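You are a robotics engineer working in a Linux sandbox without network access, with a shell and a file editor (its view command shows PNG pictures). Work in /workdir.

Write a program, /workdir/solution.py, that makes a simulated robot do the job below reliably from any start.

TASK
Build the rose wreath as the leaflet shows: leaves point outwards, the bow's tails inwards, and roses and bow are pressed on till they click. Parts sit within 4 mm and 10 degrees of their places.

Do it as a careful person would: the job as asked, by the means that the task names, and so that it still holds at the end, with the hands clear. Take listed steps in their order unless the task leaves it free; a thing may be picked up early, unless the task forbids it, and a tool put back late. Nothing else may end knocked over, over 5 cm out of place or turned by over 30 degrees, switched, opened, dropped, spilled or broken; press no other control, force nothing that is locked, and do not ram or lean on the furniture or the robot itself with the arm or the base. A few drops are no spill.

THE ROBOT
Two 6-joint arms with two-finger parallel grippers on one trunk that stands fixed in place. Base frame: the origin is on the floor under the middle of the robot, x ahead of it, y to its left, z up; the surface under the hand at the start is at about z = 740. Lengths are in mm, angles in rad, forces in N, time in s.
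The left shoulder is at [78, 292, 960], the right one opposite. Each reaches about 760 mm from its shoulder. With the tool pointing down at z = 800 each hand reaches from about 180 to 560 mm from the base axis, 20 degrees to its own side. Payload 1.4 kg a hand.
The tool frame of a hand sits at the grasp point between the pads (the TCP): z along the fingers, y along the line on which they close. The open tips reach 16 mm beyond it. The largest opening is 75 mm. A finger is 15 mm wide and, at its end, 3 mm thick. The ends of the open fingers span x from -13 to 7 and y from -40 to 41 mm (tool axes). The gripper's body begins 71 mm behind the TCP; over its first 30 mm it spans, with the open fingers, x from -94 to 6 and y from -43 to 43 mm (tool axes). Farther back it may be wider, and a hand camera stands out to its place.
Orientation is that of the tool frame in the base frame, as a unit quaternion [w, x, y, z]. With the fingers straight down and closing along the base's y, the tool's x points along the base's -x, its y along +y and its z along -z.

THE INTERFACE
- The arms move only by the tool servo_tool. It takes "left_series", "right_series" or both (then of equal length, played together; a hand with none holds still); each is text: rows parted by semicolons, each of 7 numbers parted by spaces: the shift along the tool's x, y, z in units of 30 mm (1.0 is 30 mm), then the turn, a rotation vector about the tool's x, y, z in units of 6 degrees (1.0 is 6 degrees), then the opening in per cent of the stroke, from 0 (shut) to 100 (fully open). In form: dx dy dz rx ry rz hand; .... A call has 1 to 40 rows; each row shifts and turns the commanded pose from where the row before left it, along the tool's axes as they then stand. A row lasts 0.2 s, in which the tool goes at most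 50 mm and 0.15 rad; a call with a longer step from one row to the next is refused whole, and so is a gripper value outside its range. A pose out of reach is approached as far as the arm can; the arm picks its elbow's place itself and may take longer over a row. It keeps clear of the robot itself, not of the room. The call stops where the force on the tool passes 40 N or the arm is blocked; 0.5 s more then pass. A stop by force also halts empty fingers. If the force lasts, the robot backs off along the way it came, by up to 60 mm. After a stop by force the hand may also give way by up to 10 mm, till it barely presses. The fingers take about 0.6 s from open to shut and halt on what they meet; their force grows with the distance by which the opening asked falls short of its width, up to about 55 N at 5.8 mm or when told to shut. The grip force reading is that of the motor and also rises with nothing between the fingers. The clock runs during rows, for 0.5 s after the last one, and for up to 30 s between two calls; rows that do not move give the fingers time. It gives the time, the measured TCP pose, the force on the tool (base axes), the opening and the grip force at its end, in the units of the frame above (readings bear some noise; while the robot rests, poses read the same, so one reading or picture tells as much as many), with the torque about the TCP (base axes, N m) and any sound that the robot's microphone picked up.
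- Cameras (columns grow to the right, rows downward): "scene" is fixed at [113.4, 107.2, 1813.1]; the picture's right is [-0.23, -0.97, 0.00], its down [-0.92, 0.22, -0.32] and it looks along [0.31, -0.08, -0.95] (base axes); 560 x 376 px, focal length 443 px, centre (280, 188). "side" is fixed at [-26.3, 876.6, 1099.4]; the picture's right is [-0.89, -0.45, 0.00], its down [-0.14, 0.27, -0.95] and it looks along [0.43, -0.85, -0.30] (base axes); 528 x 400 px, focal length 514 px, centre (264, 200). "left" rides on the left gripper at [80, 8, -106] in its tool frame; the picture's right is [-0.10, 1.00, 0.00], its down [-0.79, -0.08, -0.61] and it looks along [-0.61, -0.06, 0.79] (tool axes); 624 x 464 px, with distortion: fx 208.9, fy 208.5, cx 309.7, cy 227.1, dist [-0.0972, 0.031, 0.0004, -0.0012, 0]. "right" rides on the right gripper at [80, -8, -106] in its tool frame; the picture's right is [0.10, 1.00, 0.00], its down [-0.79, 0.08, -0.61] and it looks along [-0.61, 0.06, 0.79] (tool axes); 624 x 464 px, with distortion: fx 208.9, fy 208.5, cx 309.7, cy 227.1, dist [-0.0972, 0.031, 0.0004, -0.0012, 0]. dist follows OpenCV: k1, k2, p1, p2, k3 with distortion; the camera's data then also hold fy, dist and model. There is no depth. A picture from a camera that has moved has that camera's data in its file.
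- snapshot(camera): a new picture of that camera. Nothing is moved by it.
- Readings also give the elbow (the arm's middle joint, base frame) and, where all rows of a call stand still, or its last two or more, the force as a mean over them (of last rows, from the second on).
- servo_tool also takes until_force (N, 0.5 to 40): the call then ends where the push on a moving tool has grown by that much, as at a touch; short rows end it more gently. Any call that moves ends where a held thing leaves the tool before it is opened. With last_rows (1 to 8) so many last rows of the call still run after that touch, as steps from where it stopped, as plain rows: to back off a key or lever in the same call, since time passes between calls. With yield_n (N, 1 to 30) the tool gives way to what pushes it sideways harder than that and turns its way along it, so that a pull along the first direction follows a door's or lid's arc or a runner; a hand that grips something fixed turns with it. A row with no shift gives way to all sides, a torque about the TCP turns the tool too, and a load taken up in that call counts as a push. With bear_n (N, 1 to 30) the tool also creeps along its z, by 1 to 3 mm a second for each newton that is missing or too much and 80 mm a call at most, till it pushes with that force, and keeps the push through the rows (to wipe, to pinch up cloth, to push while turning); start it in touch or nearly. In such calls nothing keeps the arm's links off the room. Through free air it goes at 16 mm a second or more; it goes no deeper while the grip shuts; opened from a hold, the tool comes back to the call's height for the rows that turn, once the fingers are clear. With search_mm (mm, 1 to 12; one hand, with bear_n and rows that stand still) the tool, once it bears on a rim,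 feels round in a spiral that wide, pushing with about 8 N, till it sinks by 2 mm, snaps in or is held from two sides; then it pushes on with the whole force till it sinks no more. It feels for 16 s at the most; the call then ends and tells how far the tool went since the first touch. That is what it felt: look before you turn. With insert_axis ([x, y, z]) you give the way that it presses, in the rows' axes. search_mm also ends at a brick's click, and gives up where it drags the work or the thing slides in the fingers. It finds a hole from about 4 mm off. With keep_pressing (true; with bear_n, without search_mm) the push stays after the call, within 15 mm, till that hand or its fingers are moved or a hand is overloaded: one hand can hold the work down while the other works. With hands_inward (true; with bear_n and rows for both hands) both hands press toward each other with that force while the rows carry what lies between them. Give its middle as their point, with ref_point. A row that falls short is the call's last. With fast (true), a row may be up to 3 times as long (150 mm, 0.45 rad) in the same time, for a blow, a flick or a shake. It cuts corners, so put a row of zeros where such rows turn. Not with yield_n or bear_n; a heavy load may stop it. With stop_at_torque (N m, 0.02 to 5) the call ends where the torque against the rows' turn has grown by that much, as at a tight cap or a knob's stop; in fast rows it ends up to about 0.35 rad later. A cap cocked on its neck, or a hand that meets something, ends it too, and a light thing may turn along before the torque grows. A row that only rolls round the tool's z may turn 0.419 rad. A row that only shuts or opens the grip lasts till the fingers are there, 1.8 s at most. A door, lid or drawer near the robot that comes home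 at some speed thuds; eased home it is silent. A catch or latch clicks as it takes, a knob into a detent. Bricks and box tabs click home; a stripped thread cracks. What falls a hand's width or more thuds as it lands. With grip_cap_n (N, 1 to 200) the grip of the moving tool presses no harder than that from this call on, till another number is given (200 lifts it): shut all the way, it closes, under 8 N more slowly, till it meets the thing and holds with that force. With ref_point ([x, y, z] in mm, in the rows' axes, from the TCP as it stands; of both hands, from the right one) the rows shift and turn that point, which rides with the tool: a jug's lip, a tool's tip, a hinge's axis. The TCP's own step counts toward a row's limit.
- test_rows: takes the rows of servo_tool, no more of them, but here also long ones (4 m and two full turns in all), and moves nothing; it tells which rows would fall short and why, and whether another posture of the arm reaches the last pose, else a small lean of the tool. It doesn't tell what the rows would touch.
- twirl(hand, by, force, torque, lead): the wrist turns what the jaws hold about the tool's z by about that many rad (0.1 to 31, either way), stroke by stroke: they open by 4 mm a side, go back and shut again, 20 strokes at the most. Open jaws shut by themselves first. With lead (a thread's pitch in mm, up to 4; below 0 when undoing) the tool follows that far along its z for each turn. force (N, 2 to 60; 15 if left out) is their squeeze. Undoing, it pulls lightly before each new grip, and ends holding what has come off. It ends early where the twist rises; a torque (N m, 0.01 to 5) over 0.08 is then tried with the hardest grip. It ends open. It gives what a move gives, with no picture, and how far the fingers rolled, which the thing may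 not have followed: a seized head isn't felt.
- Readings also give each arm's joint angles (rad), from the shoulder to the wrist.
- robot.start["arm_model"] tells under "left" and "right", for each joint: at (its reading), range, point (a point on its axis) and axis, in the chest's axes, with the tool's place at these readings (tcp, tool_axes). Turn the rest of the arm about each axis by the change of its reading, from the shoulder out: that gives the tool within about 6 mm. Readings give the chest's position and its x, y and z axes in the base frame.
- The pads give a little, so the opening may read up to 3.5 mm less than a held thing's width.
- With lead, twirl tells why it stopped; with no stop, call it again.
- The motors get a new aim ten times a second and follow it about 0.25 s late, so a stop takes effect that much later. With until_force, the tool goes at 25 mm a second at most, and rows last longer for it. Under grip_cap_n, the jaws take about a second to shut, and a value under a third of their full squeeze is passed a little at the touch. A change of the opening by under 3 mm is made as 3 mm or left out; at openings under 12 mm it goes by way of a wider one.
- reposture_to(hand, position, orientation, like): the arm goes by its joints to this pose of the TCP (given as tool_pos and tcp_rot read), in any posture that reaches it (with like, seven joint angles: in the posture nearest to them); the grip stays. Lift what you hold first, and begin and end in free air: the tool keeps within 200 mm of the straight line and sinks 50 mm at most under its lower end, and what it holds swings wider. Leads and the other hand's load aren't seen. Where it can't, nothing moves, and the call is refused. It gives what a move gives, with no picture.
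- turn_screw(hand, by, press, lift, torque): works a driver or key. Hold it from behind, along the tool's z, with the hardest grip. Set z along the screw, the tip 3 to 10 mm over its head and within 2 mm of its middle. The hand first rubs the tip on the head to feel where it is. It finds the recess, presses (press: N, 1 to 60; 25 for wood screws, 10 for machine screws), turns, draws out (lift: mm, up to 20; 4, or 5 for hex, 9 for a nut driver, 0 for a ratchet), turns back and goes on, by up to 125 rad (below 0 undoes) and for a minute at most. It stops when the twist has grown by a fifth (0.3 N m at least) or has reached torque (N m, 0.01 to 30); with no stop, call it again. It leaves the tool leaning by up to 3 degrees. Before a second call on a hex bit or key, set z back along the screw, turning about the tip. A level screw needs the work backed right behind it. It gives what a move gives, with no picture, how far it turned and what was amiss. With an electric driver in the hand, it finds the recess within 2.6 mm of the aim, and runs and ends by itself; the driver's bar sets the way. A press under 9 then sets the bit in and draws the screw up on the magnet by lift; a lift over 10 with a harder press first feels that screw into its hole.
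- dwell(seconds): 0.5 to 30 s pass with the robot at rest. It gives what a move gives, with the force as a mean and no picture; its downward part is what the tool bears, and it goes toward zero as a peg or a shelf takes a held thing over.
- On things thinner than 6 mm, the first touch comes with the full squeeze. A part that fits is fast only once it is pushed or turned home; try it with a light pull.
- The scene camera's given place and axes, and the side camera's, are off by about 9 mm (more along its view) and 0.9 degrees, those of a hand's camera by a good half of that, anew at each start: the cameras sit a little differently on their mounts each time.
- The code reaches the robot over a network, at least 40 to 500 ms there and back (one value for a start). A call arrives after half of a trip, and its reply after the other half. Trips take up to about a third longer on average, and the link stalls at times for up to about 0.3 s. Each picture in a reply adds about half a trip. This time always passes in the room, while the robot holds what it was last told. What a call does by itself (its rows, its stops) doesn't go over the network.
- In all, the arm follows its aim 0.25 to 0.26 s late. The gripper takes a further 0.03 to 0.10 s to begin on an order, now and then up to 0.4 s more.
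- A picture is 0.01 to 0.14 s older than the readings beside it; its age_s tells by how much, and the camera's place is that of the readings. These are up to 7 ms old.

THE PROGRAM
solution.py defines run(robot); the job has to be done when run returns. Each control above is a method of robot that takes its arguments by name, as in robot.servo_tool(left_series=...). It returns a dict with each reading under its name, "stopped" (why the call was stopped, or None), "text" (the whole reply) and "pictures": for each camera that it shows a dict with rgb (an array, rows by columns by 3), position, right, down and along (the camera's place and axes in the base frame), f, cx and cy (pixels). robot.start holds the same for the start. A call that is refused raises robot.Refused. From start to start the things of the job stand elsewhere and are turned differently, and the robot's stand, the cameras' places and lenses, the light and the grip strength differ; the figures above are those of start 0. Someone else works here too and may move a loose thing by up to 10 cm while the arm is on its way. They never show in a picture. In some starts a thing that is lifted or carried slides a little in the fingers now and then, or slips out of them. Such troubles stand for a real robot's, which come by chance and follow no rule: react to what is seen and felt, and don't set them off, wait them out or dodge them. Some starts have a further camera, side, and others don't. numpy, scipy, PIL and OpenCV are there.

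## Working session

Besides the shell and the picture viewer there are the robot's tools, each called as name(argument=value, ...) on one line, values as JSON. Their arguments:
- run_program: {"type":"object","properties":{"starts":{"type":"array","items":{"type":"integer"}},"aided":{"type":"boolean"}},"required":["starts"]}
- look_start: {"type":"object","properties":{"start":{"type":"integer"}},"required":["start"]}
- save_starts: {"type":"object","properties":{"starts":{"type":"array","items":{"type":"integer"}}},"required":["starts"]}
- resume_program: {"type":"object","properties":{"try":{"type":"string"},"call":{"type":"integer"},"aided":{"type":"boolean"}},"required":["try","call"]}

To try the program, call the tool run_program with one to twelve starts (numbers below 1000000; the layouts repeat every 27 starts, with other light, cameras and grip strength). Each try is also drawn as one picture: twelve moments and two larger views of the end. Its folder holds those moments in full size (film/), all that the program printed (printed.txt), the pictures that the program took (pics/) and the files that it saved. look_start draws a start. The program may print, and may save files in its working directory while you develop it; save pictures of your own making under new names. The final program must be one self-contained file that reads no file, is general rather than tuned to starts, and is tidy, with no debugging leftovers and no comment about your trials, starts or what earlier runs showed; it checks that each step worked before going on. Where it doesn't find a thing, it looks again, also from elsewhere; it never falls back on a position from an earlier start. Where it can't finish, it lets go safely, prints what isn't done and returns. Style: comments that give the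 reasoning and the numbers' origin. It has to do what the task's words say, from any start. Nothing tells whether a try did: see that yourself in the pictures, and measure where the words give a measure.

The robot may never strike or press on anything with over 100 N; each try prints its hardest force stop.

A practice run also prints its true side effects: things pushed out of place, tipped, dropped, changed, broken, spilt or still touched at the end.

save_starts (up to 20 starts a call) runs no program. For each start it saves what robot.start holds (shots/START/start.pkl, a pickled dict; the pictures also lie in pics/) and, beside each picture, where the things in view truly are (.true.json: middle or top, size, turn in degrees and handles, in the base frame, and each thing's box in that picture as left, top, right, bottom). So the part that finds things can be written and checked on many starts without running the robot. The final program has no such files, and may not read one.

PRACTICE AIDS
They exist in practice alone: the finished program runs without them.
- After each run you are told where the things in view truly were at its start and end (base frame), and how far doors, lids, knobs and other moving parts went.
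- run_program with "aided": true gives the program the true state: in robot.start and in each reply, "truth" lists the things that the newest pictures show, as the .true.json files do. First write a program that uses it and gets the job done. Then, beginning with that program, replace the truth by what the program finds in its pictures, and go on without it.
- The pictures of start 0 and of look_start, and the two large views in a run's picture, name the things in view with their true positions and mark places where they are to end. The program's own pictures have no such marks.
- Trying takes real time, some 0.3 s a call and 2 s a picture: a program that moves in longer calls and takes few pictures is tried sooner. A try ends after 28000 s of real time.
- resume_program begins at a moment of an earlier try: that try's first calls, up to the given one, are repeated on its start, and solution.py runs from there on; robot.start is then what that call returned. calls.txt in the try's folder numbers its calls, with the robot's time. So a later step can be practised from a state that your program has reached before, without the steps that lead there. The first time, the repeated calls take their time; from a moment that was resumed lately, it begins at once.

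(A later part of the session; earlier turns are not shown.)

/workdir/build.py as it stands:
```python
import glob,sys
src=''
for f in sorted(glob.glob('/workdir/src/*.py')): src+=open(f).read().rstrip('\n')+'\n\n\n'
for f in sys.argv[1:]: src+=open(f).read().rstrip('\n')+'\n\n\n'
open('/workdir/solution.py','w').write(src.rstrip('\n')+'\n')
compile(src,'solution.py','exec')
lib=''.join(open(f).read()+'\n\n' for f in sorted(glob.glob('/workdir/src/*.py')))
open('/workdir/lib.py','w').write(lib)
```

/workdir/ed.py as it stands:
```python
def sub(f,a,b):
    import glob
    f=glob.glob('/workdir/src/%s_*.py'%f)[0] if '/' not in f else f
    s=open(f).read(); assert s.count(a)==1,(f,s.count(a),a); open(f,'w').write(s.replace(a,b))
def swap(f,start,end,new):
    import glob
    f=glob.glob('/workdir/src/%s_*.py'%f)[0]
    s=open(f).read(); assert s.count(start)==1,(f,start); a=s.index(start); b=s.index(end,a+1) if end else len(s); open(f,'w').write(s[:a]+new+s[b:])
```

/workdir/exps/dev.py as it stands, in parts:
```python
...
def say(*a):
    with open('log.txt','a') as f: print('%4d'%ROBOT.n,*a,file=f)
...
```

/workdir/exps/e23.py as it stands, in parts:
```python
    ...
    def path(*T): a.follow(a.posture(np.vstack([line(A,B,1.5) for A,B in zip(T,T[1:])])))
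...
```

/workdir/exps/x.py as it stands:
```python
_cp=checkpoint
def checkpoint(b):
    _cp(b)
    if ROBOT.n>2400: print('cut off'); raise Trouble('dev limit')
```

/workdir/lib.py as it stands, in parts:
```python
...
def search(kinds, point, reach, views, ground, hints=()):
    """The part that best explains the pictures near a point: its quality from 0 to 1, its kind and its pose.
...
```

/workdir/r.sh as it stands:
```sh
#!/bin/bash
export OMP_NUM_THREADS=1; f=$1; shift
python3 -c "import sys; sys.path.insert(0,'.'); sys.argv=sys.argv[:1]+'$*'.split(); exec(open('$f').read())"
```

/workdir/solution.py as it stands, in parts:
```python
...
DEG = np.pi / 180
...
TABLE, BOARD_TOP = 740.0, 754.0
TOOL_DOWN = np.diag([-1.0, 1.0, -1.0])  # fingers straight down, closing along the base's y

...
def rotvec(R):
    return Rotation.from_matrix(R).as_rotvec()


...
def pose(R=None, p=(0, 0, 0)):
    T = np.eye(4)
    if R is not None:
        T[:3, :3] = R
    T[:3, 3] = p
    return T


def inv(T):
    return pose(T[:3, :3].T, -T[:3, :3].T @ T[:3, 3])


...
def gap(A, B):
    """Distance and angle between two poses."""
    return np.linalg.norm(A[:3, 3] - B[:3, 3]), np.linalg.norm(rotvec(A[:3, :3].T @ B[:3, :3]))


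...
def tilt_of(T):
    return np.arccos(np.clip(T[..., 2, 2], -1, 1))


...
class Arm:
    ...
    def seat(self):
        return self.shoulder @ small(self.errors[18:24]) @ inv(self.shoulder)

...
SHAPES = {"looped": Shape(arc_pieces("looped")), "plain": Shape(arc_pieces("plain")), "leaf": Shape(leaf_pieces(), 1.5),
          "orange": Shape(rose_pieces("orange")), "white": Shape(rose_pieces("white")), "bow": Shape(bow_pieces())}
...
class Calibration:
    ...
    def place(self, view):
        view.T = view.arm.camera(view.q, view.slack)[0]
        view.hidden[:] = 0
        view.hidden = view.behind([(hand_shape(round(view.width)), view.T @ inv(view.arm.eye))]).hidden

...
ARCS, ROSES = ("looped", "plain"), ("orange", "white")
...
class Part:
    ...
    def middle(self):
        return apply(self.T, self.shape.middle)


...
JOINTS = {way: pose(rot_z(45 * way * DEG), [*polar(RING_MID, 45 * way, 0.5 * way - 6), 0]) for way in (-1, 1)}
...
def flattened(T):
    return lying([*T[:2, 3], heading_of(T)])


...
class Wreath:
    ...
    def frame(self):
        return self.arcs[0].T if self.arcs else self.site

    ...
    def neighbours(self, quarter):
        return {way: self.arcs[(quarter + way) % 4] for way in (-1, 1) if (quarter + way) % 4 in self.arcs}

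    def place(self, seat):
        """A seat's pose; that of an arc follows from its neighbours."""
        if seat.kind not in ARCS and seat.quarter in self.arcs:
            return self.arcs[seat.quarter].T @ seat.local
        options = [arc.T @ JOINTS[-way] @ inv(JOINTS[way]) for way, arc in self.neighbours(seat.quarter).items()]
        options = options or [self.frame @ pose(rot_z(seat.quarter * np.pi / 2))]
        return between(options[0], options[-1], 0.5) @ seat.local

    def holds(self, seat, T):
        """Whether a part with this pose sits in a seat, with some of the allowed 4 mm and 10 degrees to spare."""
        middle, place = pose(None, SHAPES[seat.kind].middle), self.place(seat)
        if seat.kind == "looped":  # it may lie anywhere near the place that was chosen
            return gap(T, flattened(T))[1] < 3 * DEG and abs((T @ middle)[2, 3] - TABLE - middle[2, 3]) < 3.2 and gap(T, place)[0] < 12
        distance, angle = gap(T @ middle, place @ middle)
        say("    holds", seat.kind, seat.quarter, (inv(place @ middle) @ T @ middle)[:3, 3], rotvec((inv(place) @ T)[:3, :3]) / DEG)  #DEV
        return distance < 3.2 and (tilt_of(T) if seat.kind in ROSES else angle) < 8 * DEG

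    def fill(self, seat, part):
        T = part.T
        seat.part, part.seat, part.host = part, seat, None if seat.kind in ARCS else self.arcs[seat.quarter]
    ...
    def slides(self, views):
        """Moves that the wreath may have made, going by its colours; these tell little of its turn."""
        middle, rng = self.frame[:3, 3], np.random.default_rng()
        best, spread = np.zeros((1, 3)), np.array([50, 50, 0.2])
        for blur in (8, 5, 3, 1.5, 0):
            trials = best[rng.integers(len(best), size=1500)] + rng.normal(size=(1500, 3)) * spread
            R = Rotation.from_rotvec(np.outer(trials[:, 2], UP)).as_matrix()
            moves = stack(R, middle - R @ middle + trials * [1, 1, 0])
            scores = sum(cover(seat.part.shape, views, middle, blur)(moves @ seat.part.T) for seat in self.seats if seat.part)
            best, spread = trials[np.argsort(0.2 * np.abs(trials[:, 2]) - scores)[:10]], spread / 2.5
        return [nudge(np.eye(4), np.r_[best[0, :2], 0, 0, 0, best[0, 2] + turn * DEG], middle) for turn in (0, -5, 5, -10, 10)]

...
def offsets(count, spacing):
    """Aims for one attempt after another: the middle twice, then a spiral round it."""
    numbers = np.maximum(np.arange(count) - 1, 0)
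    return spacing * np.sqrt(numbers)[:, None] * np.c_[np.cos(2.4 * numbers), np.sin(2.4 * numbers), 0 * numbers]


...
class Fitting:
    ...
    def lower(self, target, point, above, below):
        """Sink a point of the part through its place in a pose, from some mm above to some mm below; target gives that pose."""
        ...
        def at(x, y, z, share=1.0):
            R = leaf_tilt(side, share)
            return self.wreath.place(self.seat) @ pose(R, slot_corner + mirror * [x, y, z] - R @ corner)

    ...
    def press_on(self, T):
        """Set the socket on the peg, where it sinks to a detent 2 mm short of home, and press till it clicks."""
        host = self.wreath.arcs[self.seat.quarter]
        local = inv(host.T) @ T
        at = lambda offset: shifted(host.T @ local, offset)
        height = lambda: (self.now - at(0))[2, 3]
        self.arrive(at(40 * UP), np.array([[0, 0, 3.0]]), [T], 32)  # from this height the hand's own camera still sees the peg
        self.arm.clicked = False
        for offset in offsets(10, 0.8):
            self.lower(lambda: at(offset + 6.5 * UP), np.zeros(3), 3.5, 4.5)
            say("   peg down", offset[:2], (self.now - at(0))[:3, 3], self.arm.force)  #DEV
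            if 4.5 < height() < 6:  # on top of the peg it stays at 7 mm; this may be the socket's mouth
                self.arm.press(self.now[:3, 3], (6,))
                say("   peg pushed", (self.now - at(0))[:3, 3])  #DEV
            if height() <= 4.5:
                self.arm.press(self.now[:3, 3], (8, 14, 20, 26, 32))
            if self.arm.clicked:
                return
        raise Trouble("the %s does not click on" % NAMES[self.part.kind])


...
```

```bash
cd /workdir && cat > tmp/t.py <<'EOF'
import glob,re,numpy as np,collections
R=collections.defaultdict(list)
for f in sorted(glob.glob('runs/05[678]_*/log.txt')):
    if re.search('057_start4[34]',f): continue
    for l in open(f):
        m=re.search(r'holds (\w+) \d \[(.*?)\] \[(.*?)\]',l)
        if m: R[m[1]].append([float(x) for x in (m[2]+' '+m[3]).split()])
np.set_printoptions(precision=1,suppress=True)
for k,v in R.items():
    v=np.array(v); print(k,len(v),'95%',np.percentile(np.abs(v),95,axis=0),'99%',np.percentile(np.abs(v),99,axis=0),'max',np.abs(v).max(0),(np.linalg.norm(v[:,:3],axis=1)>3.2).sum())
EOF
./r.sh tmp/t.py; grep -n "random" src/*.py | cut -c1-170; grep -c "In doubt" runs/05[678]*/printed.txt | grep -v ":0"
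```

```text
plain 634 95% [1.9 1.2 0.6 0.5 1.  2.3] 99% [3.4 1.6 0.9 0.8 1.4 2.8] max [3.6 2.  1.1 1.4 1.6 3.1] 15
leaf 741 95% [0.8 0.7 1.  2.1 3.6 0.8] 99% [0.9 0.9 1.3 2.8 4.  1.1] max [2.  2.3 1.9 4.1 4.2 1.8] 0
orange 350 95% [0.6 0.7 1.1 3.  2.5 0.9] 99% [0.7 0.9 1.3 3.6 3.1 1.4] max [1.8 6.4 1.5 4.  3.4 2.6] 2
white 261 95% [0.6 0.9 1.1 3.  2.5 1. ] 99% [0.7 1.1 1.3 3.3 3.3 1.5] max [0.9 1.2 1.7 3.7 4.  2.3] 0
bow 58 95% [0.5 0.9 0.8 0.5 0.5 0.7] 99% [1.2 1.2 1.  0.6 0.8 0.9] max [1.5 1.3 1.2 0.6 0.9 1. ] 0
src/c_vision.py:187:        points = np.einsum("nk,nki->ni", np.random.default_rng(0).dirichlet([0.7] * 3, 70), self.vertices[self.faces[faces]])
src/fa_find.py:80:    rng, shape, count = np.random.default_rng(1), SHAPES[kinds[-1]], 6000
src/h_bench.py:203:            height, weight = (0.9, 3) if number == 0 else (0.65, 1) if number == 1 else (np.random.uniform(0.35, 0.8), 3)
src/h_bench.py:205:            arms = [self.other(arm), arm] if number > 1 and np.random.rand() < 0.5 else [arm, self.other(arm)]
src/h_bench.py:260:                point = np.array([x, y, BOARD_TOP]) + np.r_[np.random.uniform(-30, 30, 2), 0]
src/i_wreath.py:148:        middle, rng = self.frame[:3, 3], np.random.default_rng()
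src/j_fitting.py:12:    for attempt, move in enumerate(np.random.default_rng().multivariate_normal(np.zeros(6), slip(arm, 4.5), 30)):
```

```bash
cd /workdir && export OMP_NUM_THREADS=1 && cat > tmp/e.py <<'EOF'
from ed import *
sub('i','''        middle, place = pose(None, SHAPES[seat.kind].middle), self.place(seat)
        if seat.kind == "looped":  # it may lie anywhere near the place that was chosen
            return gap(T, flattened(T))[1] < 3 * DEG and abs((T @ middle)[2, 3] - TABLE - middle[2, 3]) < 3.2 and gap(T, place)[0] < 12
        distance, angle = gap(T @ middle, place @ middle)
        say("    holds", seat.kind, seat.quarter, (inv(place @ middle) @ T @ middle)[:3, 3], rotvec((inv(place) @ T)[:3, :3]) / DEG)  #DEV
''','''        middle, place = pose(None, SHAPES[seat.kind].middle), self.place(seat)
        say("    holds", seat.kind, seat.quarter, (inv(place @ middle) @ T @ middle)[:3, 3], rotvec((inv(place) @ T)[:3, :3]) / DEG)  #DEV
        if seat.kind in ARCS:
            # The looped arc may lie anywhere near the place that was chosen, and an arc can swing by 3 degrees in a joint.
            joints = [gap(T @ JOINTS[way], arc.T @ JOINTS[-way]) for way, arc in self.neighbours(seat.quarter).items()]
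            flat = tilt_of(T) < 3 * DEG and abs((T @ middle)[2, 3] - TABLE - middle[2, 3]) < 3.2
            return flat and gap(T, place)[0] < 12 and all(distance < 3.2 and angle < 5 * DEG for distance, angle in joints)
        distance, angle = gap(T @ middle, place @ middle)
''')
sub('j','for offset in offsets(10, 0.8):\n            self.lower(lambda: at(offset','for offset in offsets(7, 0.8):\n            self.lower(lambda: at(offset')
sub('a','''TOOL_DOWN = np.diag''','''RANDOM = np.random.default_rng(0)
TOOL_DOWN = np.diag''')
sub('h','np.random.uniform(0.35, 0.8)','RANDOM.uniform(0.35, 0.8)')
sub('h','np.random.rand()','RANDOM.random()')
sub('h','np.random.uniform(-30, 30, 2)','RANDOM.uniform(-30, 30, 2)')
sub('i','middle, rng = self.frame[:3, 3], np.random.default_rng()\n        best, spread = np.zeros((1, 3)), np.array([50, 50, 0.2])','middle, best, spread = self.frame[:3, 3], np.zeros((1, 3)), np.array([50, 50, 0.2])')
sub('i','best[rng.integers(len(best), size=1500)] + rng.normal','best[RANDOM.integers(len(best), size=1500)] + RANDOM.normal')
sub('j','np.random.default_rng().multi','RANDOM.multi')
EOF
python3 -c "import sys; sys.path.insert(0,'.'); exec(open('tmp/e.py').read())"; cat > final.py <<'EOF'
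# final.py: solution.py without any development lines
import glob,re
src=''
for f in sorted(glob.glob('/workdir/src/*.py')):
    src+=''.join(l for l in open(f) if '#DEV' not in l).rstrip('\n')+'\n\n\n'
src=src.rstrip('\n')+'\n'
compile(src,'solution.py','exec'); assert not re.search(r'\b(say|mark|checkpoint)\(|DEV',src)
open('/workdir/solution.py','w').write(src); print(len(src.split('\n')),'lines, longest',max(map(len,src.split('\n'))))
EOF
python3 final.py; python3 -m pyflakes solution.py 2>&1 | head; python3 -c "import pylint" 2>&1 | tail -1; grep -n "self.last\|\.last\b" solution.py; python3 build.py exps/dev.py exps/x.py && rm -rf src_059 && cp -r src src_059
```

```text
2654 lines, longest 175
python3.13: No module named pyflakes
ModuleNotFoundError: No module named 'pylint'
```

run_program(starts=[81,82,83,84,85,86,87,89,90,91,92,93], aided=true)

```text
start 81: the program ran to its end; ended at 2308 s after 1113 calls; force stops 0; side effects: none; picture: runs/059_start81/film.png
truly, at the start (base frame, mm): looped wreath arc middle [584.0, 93.0, 751.0], turned -84.0 degrees; plain wreath arc middle [593.0, 306.0, 757.0], turned -77.0 degrees; plain wreath arc middle [460.0, 399.0, 765.0], turned -90.0 degrees; plain wreath arc middle [370.0, 463.0, 765.0], turned -108.0 degrees; leaf sprig middle [457.0, 239.0, 742.0], turned 67.0 degrees; leaf sprig middle [477.0, -160.0, 759.0], turned 0.0 degrees; leaf sprig middle [280.0, -104.0, 749.0], turned 7.0 degrees; leaf sprig middle [616.0, -58.0, 742.0], turned 74.0 degrees; leaf sprig middle [603.0, -300.0, 742.0], turned -58.0 degrees; wreath rose middle [343.0, 71.0, 756.0], turned -41.0 degrees; wreath rose middle [365.0, -329.0, 756.0], turned 51.0 degrees; wreath rose middle [402.0,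 -160.0, 770.0], turned -90.0 degrees; wreath rose middle [354.0, -253.0, 770.0], turned -13.0 degrees; wreath rose middle [266.0, -32.0, 756.0], turned 49.0 degrees; wreath rose middle [267.0, -286.0, 756.0], turned 55.0 degrees; satin bow middle [298.0, 231.0, 754.0], turned -148.0 degrees
truly, at the end (base frame, mm): looped wreath arc middle [474.0, 90.0, 751.0], turned -86.0 degrees; plain wreath arc middle [318.0, 80.0, 751.0], turned 94.0 degrees; plain wreath arc middle [384.0, 154.0, 751.0], turned 4.0 degrees; plain wreath arc middle [391.0, 15.0, 751.0], turned -175.0 degrees; leaf sprig middle [380.0, 194.0, 759.0], turned 94.0 degrees; leaf sprig middle [487.0, 41.0, 759.0], turned -24.0 degrees; leaf sprig middle [279.0, 76.0, 759.0], turned -175.0 degrees; leaf sprig middle [480.0, 143.0, 759.0], turned 32.0 degrees; leaf sprig middle [396.0, -24.0, 759.0], turned -85.0 degrees; wreath rose middle [413.0, 161.0, 770.0], turned -172.0 degrees; wreath rose middle [362.0, 9.0, 770.0], turned 58.0 degrees; wreath rose middle [312.0, 110.0, 770.0], turned -116.0 degrees; wreath rose middle [424.0, 14.0, 770.0], turned -58.0 degrees; wreath rose middle [351.0, 156.0, 770.0], turned 4.0 degrees; wreath rose middle [317.0, 47.0, 770.0], turned 126.0 degrees; satin bow middle [449.0, 90.0, 769.0], turned -86.0 degrees
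Setback: the plain arc does not sit in its place
Setback: the leaf may have been moved
The wreath is built.
GOOD 2.3 mm 1 deg

start 82: the program ran to its end; ended at 3874 s after 1537 calls; force stops 0; side effects: none; picture: runs/059_start82/film.png
truly, at the start (base frame, mm): looped wreath arc middle [612.0, 96.0, 751.0], turned 34.0 degrees; plain wreath arc middle [596.0, 347.0, 764.0], turned -78.0 degrees; plain wreath arc middle [488.0, 388.0, 765.0], turned -86.0 degrees; plain wreath arc middle [420.0, 384.0, 765.0], turned -86.0 degrees; leaf sprig middle [438.0, 44.0, 742.0], turned 73.0 degrees; leaf sprig middle [527.0, -210.0, 759.0], turned 0.0 degrees; leaf sprig middle [436.0, -366.0, 742.0], turned 153.0 degrees; leaf sprig middle [317.0, -127.0, 742.0], turned -65.0 degrees; leaf sprig middle [671.0, -52.0, 742.0], turned -145.0 degrees; wreath rose middle [367.0, -300.0, 770.0], turned -150.0 degrees; wreath rose middle [363.0, -38.0, 756.0], turned -156.0 degrees; wreath rose middle [453.0, -273.0, 770.0], turned 119.0 degrees; wreath rose middle [559.0, -45.0, 756.0], turned -36.0 degrees; wreath rose middle [404.0, 127.0, 756.0], turned -53.0 degrees; wreath rose middle [585.0, -111.0, 770.0], turned -91.0 degrees; satin bow middle [304.0, 393.0, 756.0], turned 152.0 degrees
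truly, at the end (base frame, mm): looped wreath arc middle [449.0, 30.0, 751.0], turned -10.0 degrees; plain wreath arc middle [648.0, -222.0, 758.0], turned -57.0 degrees; plain wreath arc middle [346.0, -33.0, 751.0], turned -173.0 degrees; plain wreath arc middle [551.0, -201.0, 765.0], turned 34.0 degrees; leaf sprig middle [398.0, 49.0, 759.0], turned 108.0 degrees; leaf sprig middle [499.0, 31.0, 759.0], turned 52.0 degrees; leaf sprig middle [528.0, -169.0, 773.0], turned 124.0 degrees; leaf sprig middle [681.0, -199.0, 759.0], turned 35.0 degrees; leaf sprig middle [352.0, -72.0, 759.0], turned -83.0 degrees; wreath rose middle [367.0, -300.0, 770.0], turned -150.0 degrees; wreath rose middle [440.0, -156.0, 770.0], turned 166.0 degrees; wreath rose middle [453.0, -273.0, 770.0], turned 119.0 degrees; wreath rose middle [559.0, -45.0, 756.0], turned -36.0 degrees; wreath rose middle [520.0, 131.0, 756.0], turned 30.0 degrees; wreath rose middle [540.0, -257.0, 773.0], turned 176.0 degrees; satin bow middle [304.0, 393.0, 756.0], turned 152.0 degrees
In doubt: the plain arc on quarter 2.
Setback: the leaf does not sit in its place
Setback: the leaf was not gripped well
Setback: the leaf was not gripped well
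Setback: the wreath is not seen
Setback: the leaf does not sit in its place
Setback: the leaf does not sit in its place
Setback: the leaf is not where it was
Setback: no leaf is found
Setback: the leaf is not where it was
Setback: no leaf is found
Setback: the leaf is not where it was
Setback: no leaf is found
Setback: the leaf is not where it was
Setback: no leaf is found
Setback: the leaf is not where it was
Setback: no leaf is found
Not done: the five leaves, the orange roses, the white roses, the bow.
BAD arc1 19.8/107 z+0, arc2 116.1/17 z+0, arc3 142.1/134 z+14, leaf3 14.0/0 z+14, rose1 168.9/0 z+0 (11)

start 83: the program ran to its end; ended at 3093 s after 1380 calls; force stops 0; side effects: none; picture: runs/059_start83/film.png
truly, at the start (base frame, mm): looped wreath arc middle [635.0, 62.0, 751.0], turned -83.0 degrees; plain wreath arc middle [619.0, 278.0, 761.0], turned 165.0 degrees; plain wreath arc middle [511.0, 369.0, 765.0], turned -107.0 degrees; plain wreath arc middle [447.0, 389.0, 765.0], turned -107.0 degrees; leaf sprig middle [531.0, -85.0, 750.0], turned -18.0 degrees; leaf sprig middle [527.0, -210.0, 759.0], turned 0.0 degrees; leaf sprig middle [627.0, -289.0, 749.0], turned 173.0 degrees; leaf sprig middle [419.0, 24.0, 742.0], turned 21.0 degrees; leaf sprig middle [370.0, -422.0, 742.0], turned -47.0 degrees; wreath rose middle [345.0, 38.0, 756.0], turned 169.0 degrees; wreath rose middle [487.0, -389.0, 756.0], turned -154.0 degrees; wreath rose middle [417.0, -232.0, 770.0], turned 45.0 degrees; wreath rose middle [438.0, -57.0, 756.0], turned 116.0 degrees; wreath rose middle [594.0, -141.0, 770.0], turned -160.0 degrees; wreath rose middle [587.0, -360.0, 756.0], turned 18.0 degrees; satin bow middle [325.0,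 399.0, 756.0], turned -9.0 degrees
truly, at the end (base frame, mm): looped wreath arc middle [475.0, 27.0, 751.0], turned -93.0 degrees; plain wreath arc middle [320.0, 37.0, 751.0], turned 86.0 degrees; plain wreath arc middle [394.0, 102.0, 751.0], turned -2.0 degrees; plain wreath arc middle [384.0, -37.0, 751.0], turned 177.0 degrees; leaf sprig middle [280.0, 38.0, 759.0], turned 176.0 degrees; leaf sprig middle [394.0, 141.0, 759.0], turned 88.0 degrees; leaf sprig middle [383.0, -77.0, 759.0], turned -93.0 degrees; leaf sprig middle [488.0, 79.0, 759.0], turned 25.0 degrees; leaf sprig middle [482.0, -24.0, 759.0], turned -31.0 degrees; wreath rose middle [424.0, 105.0, 770.0], turned -40.0 degrees; wreath rose middle [317.0, 67.0, 770.0], turned 26.0 degrees; wreath rose middle [353.0, -40.0, 770.0], turned -81.0 degrees; wreath rose middle [362.0, 107.0, 770.0], turned 41.0 degrees; wreath rose middle [416.0, -43.0, 770.0], turned -164.0 degrees; wreath rose middle [313.0, 4.0, 770.0], turned 16.0 degrees; satin bow middle [451.0, 30.0, 769.0], turned -93.0 degrees
Setback: the leaf may have been moved
Setback: the leaf may have been moved
Setback: the white rose does not click on
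The wreath is built.
GOOD 1.8 mm 1 deg

start 84: the program ran to its end; ended at 1955 s after 1036 calls; force stops 0; side effects: none; picture: runs/059_start84/film.png
truly, at the start (base frame, mm): looped wreath arc middle [519.0, -14.0, 751.0], turned 80.0 degrees; plain wreath arc middle [544.0, 260.0, 765.0], turned 98.0 degrees; plain wreath arc middle [468.0, 235.0, 765.0], turned 98.0 degrees; plain wreath arc middle [391.0, 266.0, 765.0], turned -85.0 degrees; leaf sprig middle [394.0, 64.0, 742.0], turned -86.0 degrees; leaf sprig middle [477.0, -310.0, 759.0], turned 0.0 degrees; leaf sprig middle [595.0, -174.0, 742.0], turned 138.0 degrees; leaf sprig middle [293.0, -460.0, 742.0], turned -127.0 degrees; leaf sprig middle [417.0, -509.0, 742.0], turned -60.0 degrees; wreath rose middle [616.0, -365.0, 756.0], turned 26.0 degrees; wreath rose middle [253.0, -302.0, 756.0], turned 29.0 degrees; wreath rose middle [385.0, -330.0, 770.0], turned -108.0 degrees; wreath rose middle [361.0, -43.0, 756.0], turned -113.0 degrees; wreath rose middle [266.0, -222.0, 756.0], turned -135.0 degrees; wreath rose middle [260.0, -75.0, 756.0], turned 125.0 degrees; satin bow middle [309.0, 89.0, 754.0], turned -3.0 degrees
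truly, at the end (base frame, mm): looped wreath arc middle [432.0, 15.0, 751.0], turned -73.0 degrees; plain wreath arc middle [331.0, 58.0, 751.0], turned 17.0 degrees; plain wreath arc middle [283.0, -29.0, 751.0], turned 107.0 degrees; plain wreath arc middle [369.0, -76.0, 751.0], turned -163.0 degrees; leaf sprig middle [246.0, -42.0, 759.0], turned -163.0 degrees; leaf sprig middle [457.0, -30.0, 759.0], turned -11.0 degrees; leaf sprig middle [427.0, 68.0, 759.0], turned 45.0 degrees; leaf sprig middle [382.0, -114.0, 759.0], turned -73.0 degrees; leaf sprig middle [318.0, 95.0, 759.0], turned 107.0 degrees; wreath rose middle [342.0, -89.0, 770.0], turned 23.0 degrees; wreath rose middle [271.0, -2.0, 770.0], turned 31.0 degrees; wreath rose middle [358.0, 71.0, 770.0], turned -66.0 degrees; wreath rose middle [289.0, -61.0, 770.0], turned -29.0 degrees; wreath rose middle [299.0, 52.0, 770.0], turned -27.0 degrees; wreath rose middle [401.0, -71.0, 770.0], turned 66.0 degrees; satin bow middle [409.0, 9.0, 769.0], turned -73.0 degrees
Setback: stopped in row 3 (right hand): the held thing left the tool; the commanded pose is now the measured one
The wreath is built.
GOOD 2.1 mm 0 deg

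start 85: the program ran to its end; ended at 2851 s after 1551 calls; force stops 0; side effects: none; picture: runs/059_start85/film.png
truly, at the start (base frame, mm): looped wreath arc middle [667.0, 16.0, 751.0], turned -39.0 degrees; plain wreath arc middle [656.0, 368.0, 763.0], turned -77.0 degrees; plain wreath arc middle [559.0, 295.0, 765.0], turned -82.0 degrees; plain wreath arc middle [492.0, 286.0, 765.0], turned -82.0 degrees; leaf sprig middle [488.0, 47.0, 742.0], turned -40.0 degrees; leaf sprig middle [577.0, -310.0, 759.0], turned 0.0 degrees; leaf sprig middle [738.0, -128.0, 742.0], turned -42.0 degrees; leaf sprig middle [520.0, -491.0, 742.0], turned 99.0 degrees; leaf sprig middle [601.0, -123.0, 742.0], turned 117.0 degrees; wreath rose middle [723.0, -438.0, 756.0], turned -149.0 degrees; wreath rose middle [379.0, -382.0, 756.0], turned 110.0 degrees; wreath rose middle [502.0, -310.0, 770.0], turned -90.0 degrees; wreath rose middle [497.0, -221.0, 770.0], turned -116.0 degrees; wreath rose middle [486.0, -111.0, 756.0], turned -132.0 degrees; wreath rose middle [359.0, -187.0, 756.0], turned 6.0 degrees; satin bow middle [529.0, 152.0, 759.0], turned -61.0 degrees
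truly, at the end (base frame, mm): looped wreath arc middle [510.0, -66.0, 751.0], turned -93.0 degrees; plain wreath arc middle [428.0, 7.0, 751.0], turned -1.0 degrees; plain wreath arc middle [419.0, -132.0, 751.0], turned 179.0 degrees; plain wreath arc middle [353.0, -60.0, 751.0], turned 88.0 degrees; leaf sprig middle [427.0, 47.0, 759.0], turned 89.0 degrees; leaf sprig middle [518.0, -116.0, 759.0], turned -31.0 degrees; leaf sprig middle [522.0, -13.0, 759.0], turned 25.0 degrees; leaf sprig middle [419.0, -171.0, 759.0], turned -91.0 degrees; leaf sprig middle [314.0, -59.0, 759.0], turned 178.0 degrees; wreath rose middle [458.0, 11.0, 770.0], turned -180.0 degrees; wreath rose middle [350.0, -30.0, 770.0], turned -166.0 degrees; wreath rose middle [389.0, -136.0, 770.0], turned 159.0 degrees; wreath rose middle [451.0, -137.0, 770.0], turned -16.0 degrees; wreath rose middle [348.0, -92.0, 770.0], turned -130.0 degrees; wreath rose middle [395.0, 12.0, 770.0], turned 122.0 degrees; satin bow middle [485.0, -63.0, 769.0], turned -92.0 degrees
Setback: the leaf may have been moved
Setback: the right arm fell short
Setback: the right arm fell short
Setback: the leaf was not gripped well
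Setback: the leaf was not gripped well
Setback: the leaf may have been moved
Setback: the leaf may have been moved
The wreath is built.
BAD arc2 5.5/1 z+0 (1)

start 86: the program ran to its end; ended at 773 s after 308 calls; force stops 0; side effects: none; picture: runs/059_start86/film.png
truly, at the start (base frame, mm): looped wreath arc middle [561.0, 70.0, 751.0], turned 78.0 degrees; plain wreath arc middle [588.0, 358.0, 758.0], turned -112.0 degrees; plain wreath arc middle [466.0, 374.0, 765.0], turned -106.0 degrees; plain wreath arc middle [400.0, 393.0, 765.0], turned -106.0 degrees; leaf sprig middle [294.0, 4.0, 742.0], turned 113.0 degrees; leaf sprig middle [477.0, -210.0, 759.0], turned 0.0 degrees; leaf sprig middle [577.0, -237.0, 742.0], turned -73.0 degrees; leaf sprig middle [558.0, -134.0, 749.0], turned 150.0 degrees; leaf sprig middle [681.0, -336.0, 742.0], turned 55.0 degrees; wreath rose middle [275.0, -107.0, 756.0], turned 115.0 degrees; wreath rose middle [327.0, -233.0, 770.0], turned 68.0 degrees; wreath rose middle [383.0, -152.0, 770.0], turned 85.0 degrees; wreath rose middle [385.0, -369.0, 756.0], turned 24.0 degrees; wreath rose middle [456.0, -369.0, 756.0], turned -30.0 degrees; wreath rose middle [394.0, -16.0, 756.0], turned 28.0 degrees; satin bow middle [395.0, 133.0, 754.0], turned 129.0 degrees
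truly, at the end (base frame, mm): looped wreath arc middle [561.0, 70.0, 751.0], turned 78.0 degrees; plain wreath arc middle [588.0, 358.0, 758.0], turned -112.0 degrees; plain wreath arc middle [504.0, 408.0, 765.0], turned -90.0 degrees; plain wreath arc middle [398.0, 432.0, 765.0], turned -90.0 degrees; leaf sprig middle [294.0, 4.0, 742.0], turned 113.0 degrees; leaf sprig middle [477.0, -210.0, 759.0], turned 0.0 degrees; leaf sprig middle [577.0, -237.0, 742.0], turned -73.0 degrees; leaf sprig middle [558.0, -134.0, 749.0], turned 150.0 degrees; leaf sprig middle [681.0, -336.0, 742.0], turned 55.0 degrees; wreath rose middle [275.0, -107.0, 756.0], turned 115.0 degrees; wreath rose middle [327.0, -233.0, 770.0], turned 68.0 degrees; wreath rose middle [383.0, -152.0, 770.0], turned 85.0 degrees; wreath rose middle [385.0, -369.0, 756.0], turned 24.0 degrees; wreath rose middle [456.0, -369.0, 756.0], turned -30.0 degrees; wreath rose middle [394.0, -16.0, 756.0], turned 28.0 degrees; satin bow middle [589.0, 196.0, 754.0], turned 60.0 degrees
Setback: no looped arc is found
Setback: no looped arc is found
Setback: no looped arc is found
Setback: no looped arc is found
Setback: no looped arc is found
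Setback: no looped arc is found
Not done: the looped arc, the two side arcs, the last arc, the five leaves, the orange roses, the white roses, the bow.
BAD arc1 377.9/80 z+7, arc2 347.2/10 z+7, arc3 250.8/100 z+7, leaf0 255.1/10 z-10, leaf0 155.2/46 z-10 (15)

start 87: the program ran to its end; ended at 2237 s after 1162 calls; force stops 0; side effects: none; picture: runs/059_start87/film.png
truly, at the start (base frame, mm): looped wreath arc middle [634.0, 131.0, 751.0], turned -122.0 degrees; plain wreath arc middle [374.0, 240.0, 751.0], turned -7.0 degrees; plain wreath arc middle [512.0, 431.0, 765.0], turned -106.0 degrees; plain wreath arc middle [446.0, 449.0, 765.0], turned -106.0 degrees; leaf sprig middle [492.0, -19.0, 742.0], turned 12.0 degrees; leaf sprig middle [527.0, -160.0, 759.0], turned 0.0 degrees; leaf sprig middle [347.0, -5.0, 742.0], turned 40.0 degrees; leaf sprig middle [672.0, -20.0, 742.0], turned 39.0 degrees; leaf sprig middle [408.0, -365.0, 742.0], turned -106.0 degrees; wreath rose middle [329.0, 111.0, 756.0], turned -63.0 degrees; wreath rose middle [455.0, -230.0, 770.0], turned -26.0 degrees; wreath rose middle [452.0, -160.0, 770.0], turned -90.0 degrees; wreath rose middle [317.0, -149.0, 756.0], turned -137.0 degrees; wreath rose middle [521.0, -243.0, 770.0], turned 177.0 degrees; wreath rose middle [482.0, 44.0, 756.0], turned 27.0 degrees; satin bow middle [345.0, 529.0, 756.0], turned 70.0 degrees
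truly, at the end (base frame, mm): looped wreath arc middle [300.0, 94.0, 751.0], turned 109.0 degrees; plain wreath arc middle [449.0, 141.0, 751.0], turned -71.0 degrees; plain wreath arc middle [362.0, 187.0, 751.0], turned 18.0 degrees; plain wreath arc middle [404.0, 54.0, 751.0], turned -161.0 degrees; leaf sprig middle [348.0, 224.0, 759.0], turned 108.0 degrees; leaf sprig middle [274.0, 138.0, 759.0], turned 171.0 degrees; leaf sprig middle [307.0, 41.0, 759.0], turned -133.0 degrees; leaf sprig middle [486.0, 156.0, 759.0], turned 19.0 degrees; leaf sprig middle [418.0, 17.0, 759.0], turned -72.0 degrees; wreath rose middle [463.0, 115.0, 770.0], turned -150.0 degrees; wreath rose middle [377.0, 40.0, 770.0], turned -125.0 degrees; wreath rose middle [389.0, 200.0, 770.0], turned -97.0 degrees; wreath rose middle [329.0, 180.0, 770.0], turned 152.0 degrees; wreath rose middle [436.0, 60.0, 770.0], turned 148.0 degrees; wreath rose middle [443.0, 174.0, 770.0], turned 130.0 degrees; satin bow middle [324.0, 101.0, 769.0], turned 110.0 degrees
Setback: the leaf may have been moved
The wreath is built.
GOOD 1.4 mm 1 deg

start 89: the program ran to its end; ended at 2763 s after 1327 calls; force stops 0; side effects: none; picture: runs/059_start89/film.png
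truly, at the start (base frame, mm): looped wreath arc middle [470.0, -4.0, 751.0], turned 177.0 degrees; plain wreath arc middle [541.0, 208.0, 760.0], turned 134.0 degrees; plain wreath arc middle [414.0, 211.0, 765.0], turned -86.0 degrees; plain wreath arc middle [326.0, 222.0, 765.0], turned 93.0 degrees; leaf sprig middle [262.0, 2.0, 742.0], turned -77.0 degrees; leaf sprig middle [445.0, -307.0, 759.0], turned -2.0 degrees; leaf sprig middle [227.0, -278.0, 742.0], turned 87.0 degrees; leaf sprig middle [468.0, -549.0, 742.0], turned -49.0 degrees; leaf sprig middle [281.0, -480.0, 742.0], turned -71.0 degrees; wreath rose middle [277.0, -164.0, 756.0], turned -37.0 degrees; wreath rose middle [398.0, -114.0, 756.0], turned 100.0 degrees; wreath rose middle [374.0, -271.0, 770.0], turned -29.0 degrees; wreath rose middle [319.0, -93.0, 756.0], turned -11.0 degrees; wreath rose middle [545.0, -209.0, 760.0], turned -92.0 degrees; wreath rose middle [597.0, -396.0, 756.0], turned 62.0 degrees; satin bow middle [228.0, 188.0, 755.0], turned -20.0 degrees
truly, at the end (base frame, mm): looped wreath arc middle [456.0, -29.0, 751.0], turned -95.0 degrees; plain wreath arc middle [363.0, -90.0, 751.0], turned 176.0 degrees; plain wreath arc middle [301.0, -14.0, 751.0], turned 85.0 degrees; plain wreath arc middle [377.0, 48.0, 751.0], turned -5.0 degrees; leaf sprig middle [362.0, -130.0, 759.0], turned -94.0 degrees; leaf sprig middle [262.0, -13.0, 759.0], turned 175.0 degrees; leaf sprig middle [379.0, 88.0, 759.0], turned 85.0 degrees; leaf sprig middle [462.0, -79.0, 759.0], turned -33.0 degrees; leaf sprig middle [470.0, 22.0, 759.0], turned 23.0 degrees; wreath rose middle [407.0, 50.0, 770.0], turned -33.0 degrees; wreath rose middle [300.0, 16.0, 770.0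], turned -145.0 degrees; wreath rose middle [333.0, -92.0, 770.0], turned 3.0 degrees; wreath rose middle [345.0, 55.0, 770.0], turned 173.0 degrees; wreath rose middle [295.0, -47.0, 770.0], turned 90.0 degrees; wreath rose middle [395.0, -97.0, 770.0], turned -5.0 degrees; satin bow middle [431.0, -26.0, 769.0], turned -96.0 degrees
Setback: the looped arc was not gripped well
Setback: stopped in row 6 (right hand): the held thing left the tool; the commanded pose is now the measured one
Setback: the white rose is not where it was
Setback: the white rose is not where it was
The wreath is built.
GOOD 1.9 mm 1 deg

start 90: the program ran to its end; ended at 2231 s after 1012 calls; force stops 0; side effects: none; picture: runs/059_start90/film.png
truly, at the start (base frame, mm): looped wreath arc middle [559.0, 37.0, 751.0], turned -41.0 degrees; plain wreath arc middle [528.0, 267.0, 765.0], turned -121.0 degrees; plain wreath arc middle [432.0, 273.0, 765.0], turned -99.0 degrees; plain wreath arc middle [365.0, 284.0, 765.0], turned -99.0 degrees; leaf sprig middle [452.0, -95.0, 742.0], turned 67.0 degrees; leaf sprig middle [483.0, -304.0, 759.0], turned -3.0 degrees; leaf sprig middle [627.0, -163.0, 742.0], turned 15.0 degrees; leaf sprig middle [288.0, -131.0, 742.0], turned -77.0 degrees; leaf sprig middle [568.0, -355.0, 749.0], turned -158.0 degrees; wreath rose middle [551.0, -463.0, 756.0], turned -61.0 degrees; wreath rose middle [325.0, -406.0, 770.0], turned -118.0 degrees; wreath rose middle [408.0, -300.0, 770.0], turned -93.0 degrees; wreath rose middle [374.0, -196.0, 770.0], turned 150.0 degrees; wreath rose middle [502.0, -225.0, 770.0], turned 6.0 degrees; wreath rose middle [374.0, -83.0, 756.0], turned -124.0 degrees; satin bow middle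 [273.0, 302.0, 768.0], turned -161.0 degrees
truly, at the end (base frame, mm): looped wreath arc middle [428.0, 34.0, 751.0], turned -91.0 degrees; plain wreath arc middle [339.0, -32.0, 751.0], turned 178.0 degrees; plain wreath arc middle [344.0, 108.0, 751.0], turned -2.0 degrees; plain wreath arc middle [272.0, 42.0, 751.0], turned 89.0 degrees; leaf sprig middle [439.0, 86.0, 759.0], turned 27.0 degrees; leaf sprig middle [437.0, -16.0, 759.0], turned -29.0 degrees; leaf sprig middle [344.0, 147.0, 759.0], turned 88.0 degrees; leaf sprig middle [233.0, 41.0, 759.0], turned 179.0 degrees; leaf sprig middle [339.0, -71.0, 759.0], turned -92.0 degrees; wreath rose middle [309.0, -34.0, 770.0], turned -170.0 degrees; wreath rose middle [269.0, 72.0, 770.0], turned 72.0 degrees; wreath rose middle [374.0, 111.0, 770.0], turned -9.0 degrees; wreath rose middle [312.0, 113.0, 770.0], turned -104.0 degrees; wreath rose middle [371.0, -37.0, 770.0], turned -84.0 degrees; wreath rose middle [268.0, 9.0, 770.0], turned 134.0 degrees; satin bow middle [403.0, 36.0, 769.0], turned -91.0 degrees
Setback: the leaf may have been moved
The wreath is built.
GOOD 2.1 mm 1 deg

start 91: the program ran to its end; ended at 2177 s after 1185 calls; force stops 0; side effects: none; picture: runs/059_start91/film.png
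truly, at the start (base frame, mm): looped wreath arc middle [533.0, 77.0, 751.0], turned -139.0 degrees; plain wreath arc middle [465.0, 343.0, 765.0], turned -87.0 degrees; plain wreath arc middle [397.0, 339.0, 765.0], turned -87.0 degrees; plain wreath arc middle [329.0, 336.0, 765.0], turned -87.0 degrees; leaf sprig middle [354.0, -381.0, 742.0], turned 138.0 degrees; leaf sprig middle [427.0, -210.0, 759.0], turned 0.0 degrees; leaf sprig middle [218.0, -169.0, 750.0], turned -8.0 degrees; leaf sprig middle [578.0, -121.0, 742.0], turned -54.0 degrees; leaf sprig middle [227.0, -258.0, 750.0], turned 64.0 degrees; wreath rose middle [273.0, -25.0, 756.0], turned 63.0 degrees; wreath rose middle [204.0, -85.0, 756.0], turned -3.0 degrees; wreath rose middle [329.0, -216.0, 770.0], turned 93.0 degrees; wreath rose middle [572.0, -275.0, 756.0], turned 48.0 degrees; wreath rose middle [381.0, -71.0, 756.0], turned 129.0 degrees; wreath rose middle [483.0, -63.0, 756.0], turned 46.0 degrees; satin bow middle [535.0, 220.0, 754.0], turned 140.0 degrees
truly, at the end (base frame, mm): looped wreath arc middle [435.0, 45.0, 751.0], turned -82.0 degrees; plain wreath arc middle [341.0, 101.0, 751.0], turned 10.0 degrees; plain wreath arc middle [358.0, -37.0, 751.0], turned -170.0 degrees; plain wreath arc middle [281.0, 22.0, 751.0], turned 98.0 degrees; leaf sprig middle [242.0, 15.0, 759.0], turned -172.0 degrees; leaf sprig middle [333.0, 140.0, 759.0], turned 100.0 degrees; leaf sprig middle [366.0, -76.0, 759.0], turned -80.0 degrees; leaf sprig middle [452.0, -3.0, 759.0], turned -20.0 degrees; leaf sprig middle [438.0, 98.0, 759.0], turned 36.0 degrees; wreath rose middle [329.0, -46.0, 770.0], turned -140.0 degrees; wreath rose middle [370.0, 110.0, 770.0],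 turned -160.0 degrees; wreath rose middle [272.0, 51.0, 770.0], turned 66.0 degrees; wreath rose middle [391.0, -35.0, 770.0], turned -4.0 degrees; wreath rose middle [281.0, -11.0, 770.0], turned 2.0 degrees; wreath rose middle [308.0, 100.0, 770.0], turned 140.0 degrees; satin bow middle [411.0, 43.0, 769.0], turned -82.0 degrees
Setback: the right arm fell short
Setback: the leaf may have been moved
Setback: the leaf may have been moved
The wreath is built.
BAD arc2 4.6/0 z+0 (1)

start 92: the program ran to its end; ended at 2125 s after 1083 calls; force stops 0; side effects: none; picture: runs/059_start92/film.png
truly, at the start (base frame, mm): looped wreath arc middle [582.0, 32.0, 751.0], turned 94.0 degrees; plain wreath arc middle [566.0, 315.0, 765.0], turned 78.0 degrees; plain wreath arc middle [480.0, 340.0, 765.0], turned -91.0 degrees; plain wreath arc middle [412.0, 342.0, 765.0], turned -91.0 degrees; leaf sprig middle [564.0, 183.0, 742.0], turned -11.0 degrees; leaf sprig middle [490.0, -223.0, 759.0], turned -2.0 degrees; leaf sprig middle [395.0, -455.0, 742.0], turned -166.0 degrees; leaf sprig middle [322.0, -220.0, 749.0], turned 50.0 degrees; leaf sprig middle [356.0, -68.0, 742.0], turned 5.0 degrees; wreath rose middle [353.0, 0.0, 756.0], turned 130.0 degrees; wreath rose middle [276.0, -61.0, 756.0], turned 34.0 degrees; wreath rose middle [416.0, -219.0, 770.0], turned -92.0 degrees; wreath rose middle [452.0, -12.0, 756.0], turned -105.0 degrees; wreath rose middle [458.0, -299.0, 770.0], turned -2.0 degrees; wreath rose middle [584.0, -348.0, 758.0], turned -158.0 degrees; satin bow middle [301.0, 396.0, 759.0], turned -59.0 degrees
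truly, at the end (base frame, mm): looped wreath arc middle [303.0, 88.0, 751.0], turned 31.0 degrees; plain wreath arc middle [287.0, -21.0, 751.0], turned 122.0 degrees; plain wreath arc middle [408.0, 48.0, 751.0], turned -59.0 degrees; plain wreath arc middle [383.0, -46.0, 751.0], turned -149.0 degrees; leaf sprig middle [441.0, 70.0, 759.0], turned 31.0 degrees; leaf sprig middle [404.0, -80.0, 759.0], turned -59.0 degrees; leaf sprig middle [253.0, 70.0, 759.0], turned 149.0 degrees; leaf sprig middle [340.0, 123.0, 759.0], turned 93.0 degrees; leaf sprig middle [254.0, -43.0, 759.0], turned -148.0 degrees; wreath rose middle [268.0, 2.0, 770.0], turned -171.0 degrees; wreath rose middle [427.0, 25.0, 770.0], turned 41.0 degrees; wreath rose middle [359.0, -65.0, 770.0], turned 96.0 degrees; wreath rose middle [395.0, 78.0, 770.0], turned -95.0 degrees; wreath rose middle [413.0, -33.0, 770.0], turned 19.0 degrees; wreath rose middle [301.0, -51.0, 770.0], turned -28.0 degrees; satin bow middle [315.0, 67.0, 769.0], turned 31.0 degrees
The wreath is built.
GOOD 2.8 mm 1 deg

start 93: the program ran to its end; ended at 2756 s after 1541 calls; force stops 0; side effects: none; picture: runs/059_start93/film.png
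truly, at the start (base frame, mm): looped wreath arc middle [617.0, -67.0, 751.0], turned 125.0 degrees; plain wreath arc middle [600.0, 117.0, 751.0], turned -175.0 degrees; plain wreath arc middle [546.0, 271.0, 765.0], turned -102.0 degrees; plain wreath arc middle [480.0, 285.0, 765.0], turned -102.0 degrees; leaf sprig middle [482.0, -10.0, 742.0], turned -19.0 degrees; leaf sprig middle [577.0, -310.0, 759.0], turned 0.0 degrees; leaf sprig middle [610.0, -471.0, 742.0], turned 176.0 degrees; leaf sprig middle [429.0, -102.0, 742.0], turned -17.0 degrees; leaf sprig middle [388.0, -516.0, 742.0], turned -118.0 degrees; wreath rose middle [468.0, -482.0, 756.0], turned -101.0 degrees; wreath rose middle [367.0, -258.0, 756.0], turned 119.0 degrees; wreath rose middle [502.0, -310.0, 770.0], turned -90.0 degrees; wreath rose middle [545.0, -460.0, 756.0], turned 172.0 degrees; wreath rose middle [730.0, -249.0, 756.0], turned -156.0 degrees; wreath rose middle [691.0, -396.0, 756.0], turned 93.0 degrees; satin bow middle [437.0, 146.0, 754.0], turned -50.0 degrees
truly, at the end (base frame, mm): looped wreath arc middle [352.0, -80.0, 751.0], turned 94.0 degrees; plain wreath arc middle [507.0, -73.0, 751.0], turned -86.0 degrees; plain wreath arc middle [434.0, -6.0, 751.0], turned 4.0 degrees; plain wreath arc middle [441.0, -145.0, 751.0], turned -177.0 degrees; leaf sprig middle [546.0, -68.0, 759.0], turned 4.0 degrees; leaf sprig middle [430.0, 33.0, 759.0], turned 94.0 degrees; leaf sprig middle [445.0, -185.0, 759.0], turned -87.0 degrees; leaf sprig middle [345.0, -133.0, 759.0], turned -148.0 degrees; leaf sprig middle [338.0, -31.0, 759.0], turned 156.0 degrees; wreath rose middle [411.0, -151.0, 770.0], turned 135.0 degrees; wreath rose middle [464.0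, 0.0, 770.0], turned 124.0 degrees; wreath rose middle [513.0, -102.0, 770.0], turned 33.0 degrees; wreath rose middle [402.0, -4.0, 770.0], turned -77.0 degrees; wreath rose middle [509.0, -40.0, 770.0], turned 121.0 degrees; wreath rose middle [474.0, -148.0, 770.0], turned 131.0 degrees; satin bow middle [376.0, -80.0, 769.0], turned 94.0 degrees
Setback: the left arm fell short
Setback: the looped arc is not where it was
Setback: the plain arc may have been moved
Setback: the plain arc is not where it was
Setback: the plain arc was not gripped well
Setback: no free way for the right arm
The wreath is built.
GOOD 1.5 mm 1 deg
```

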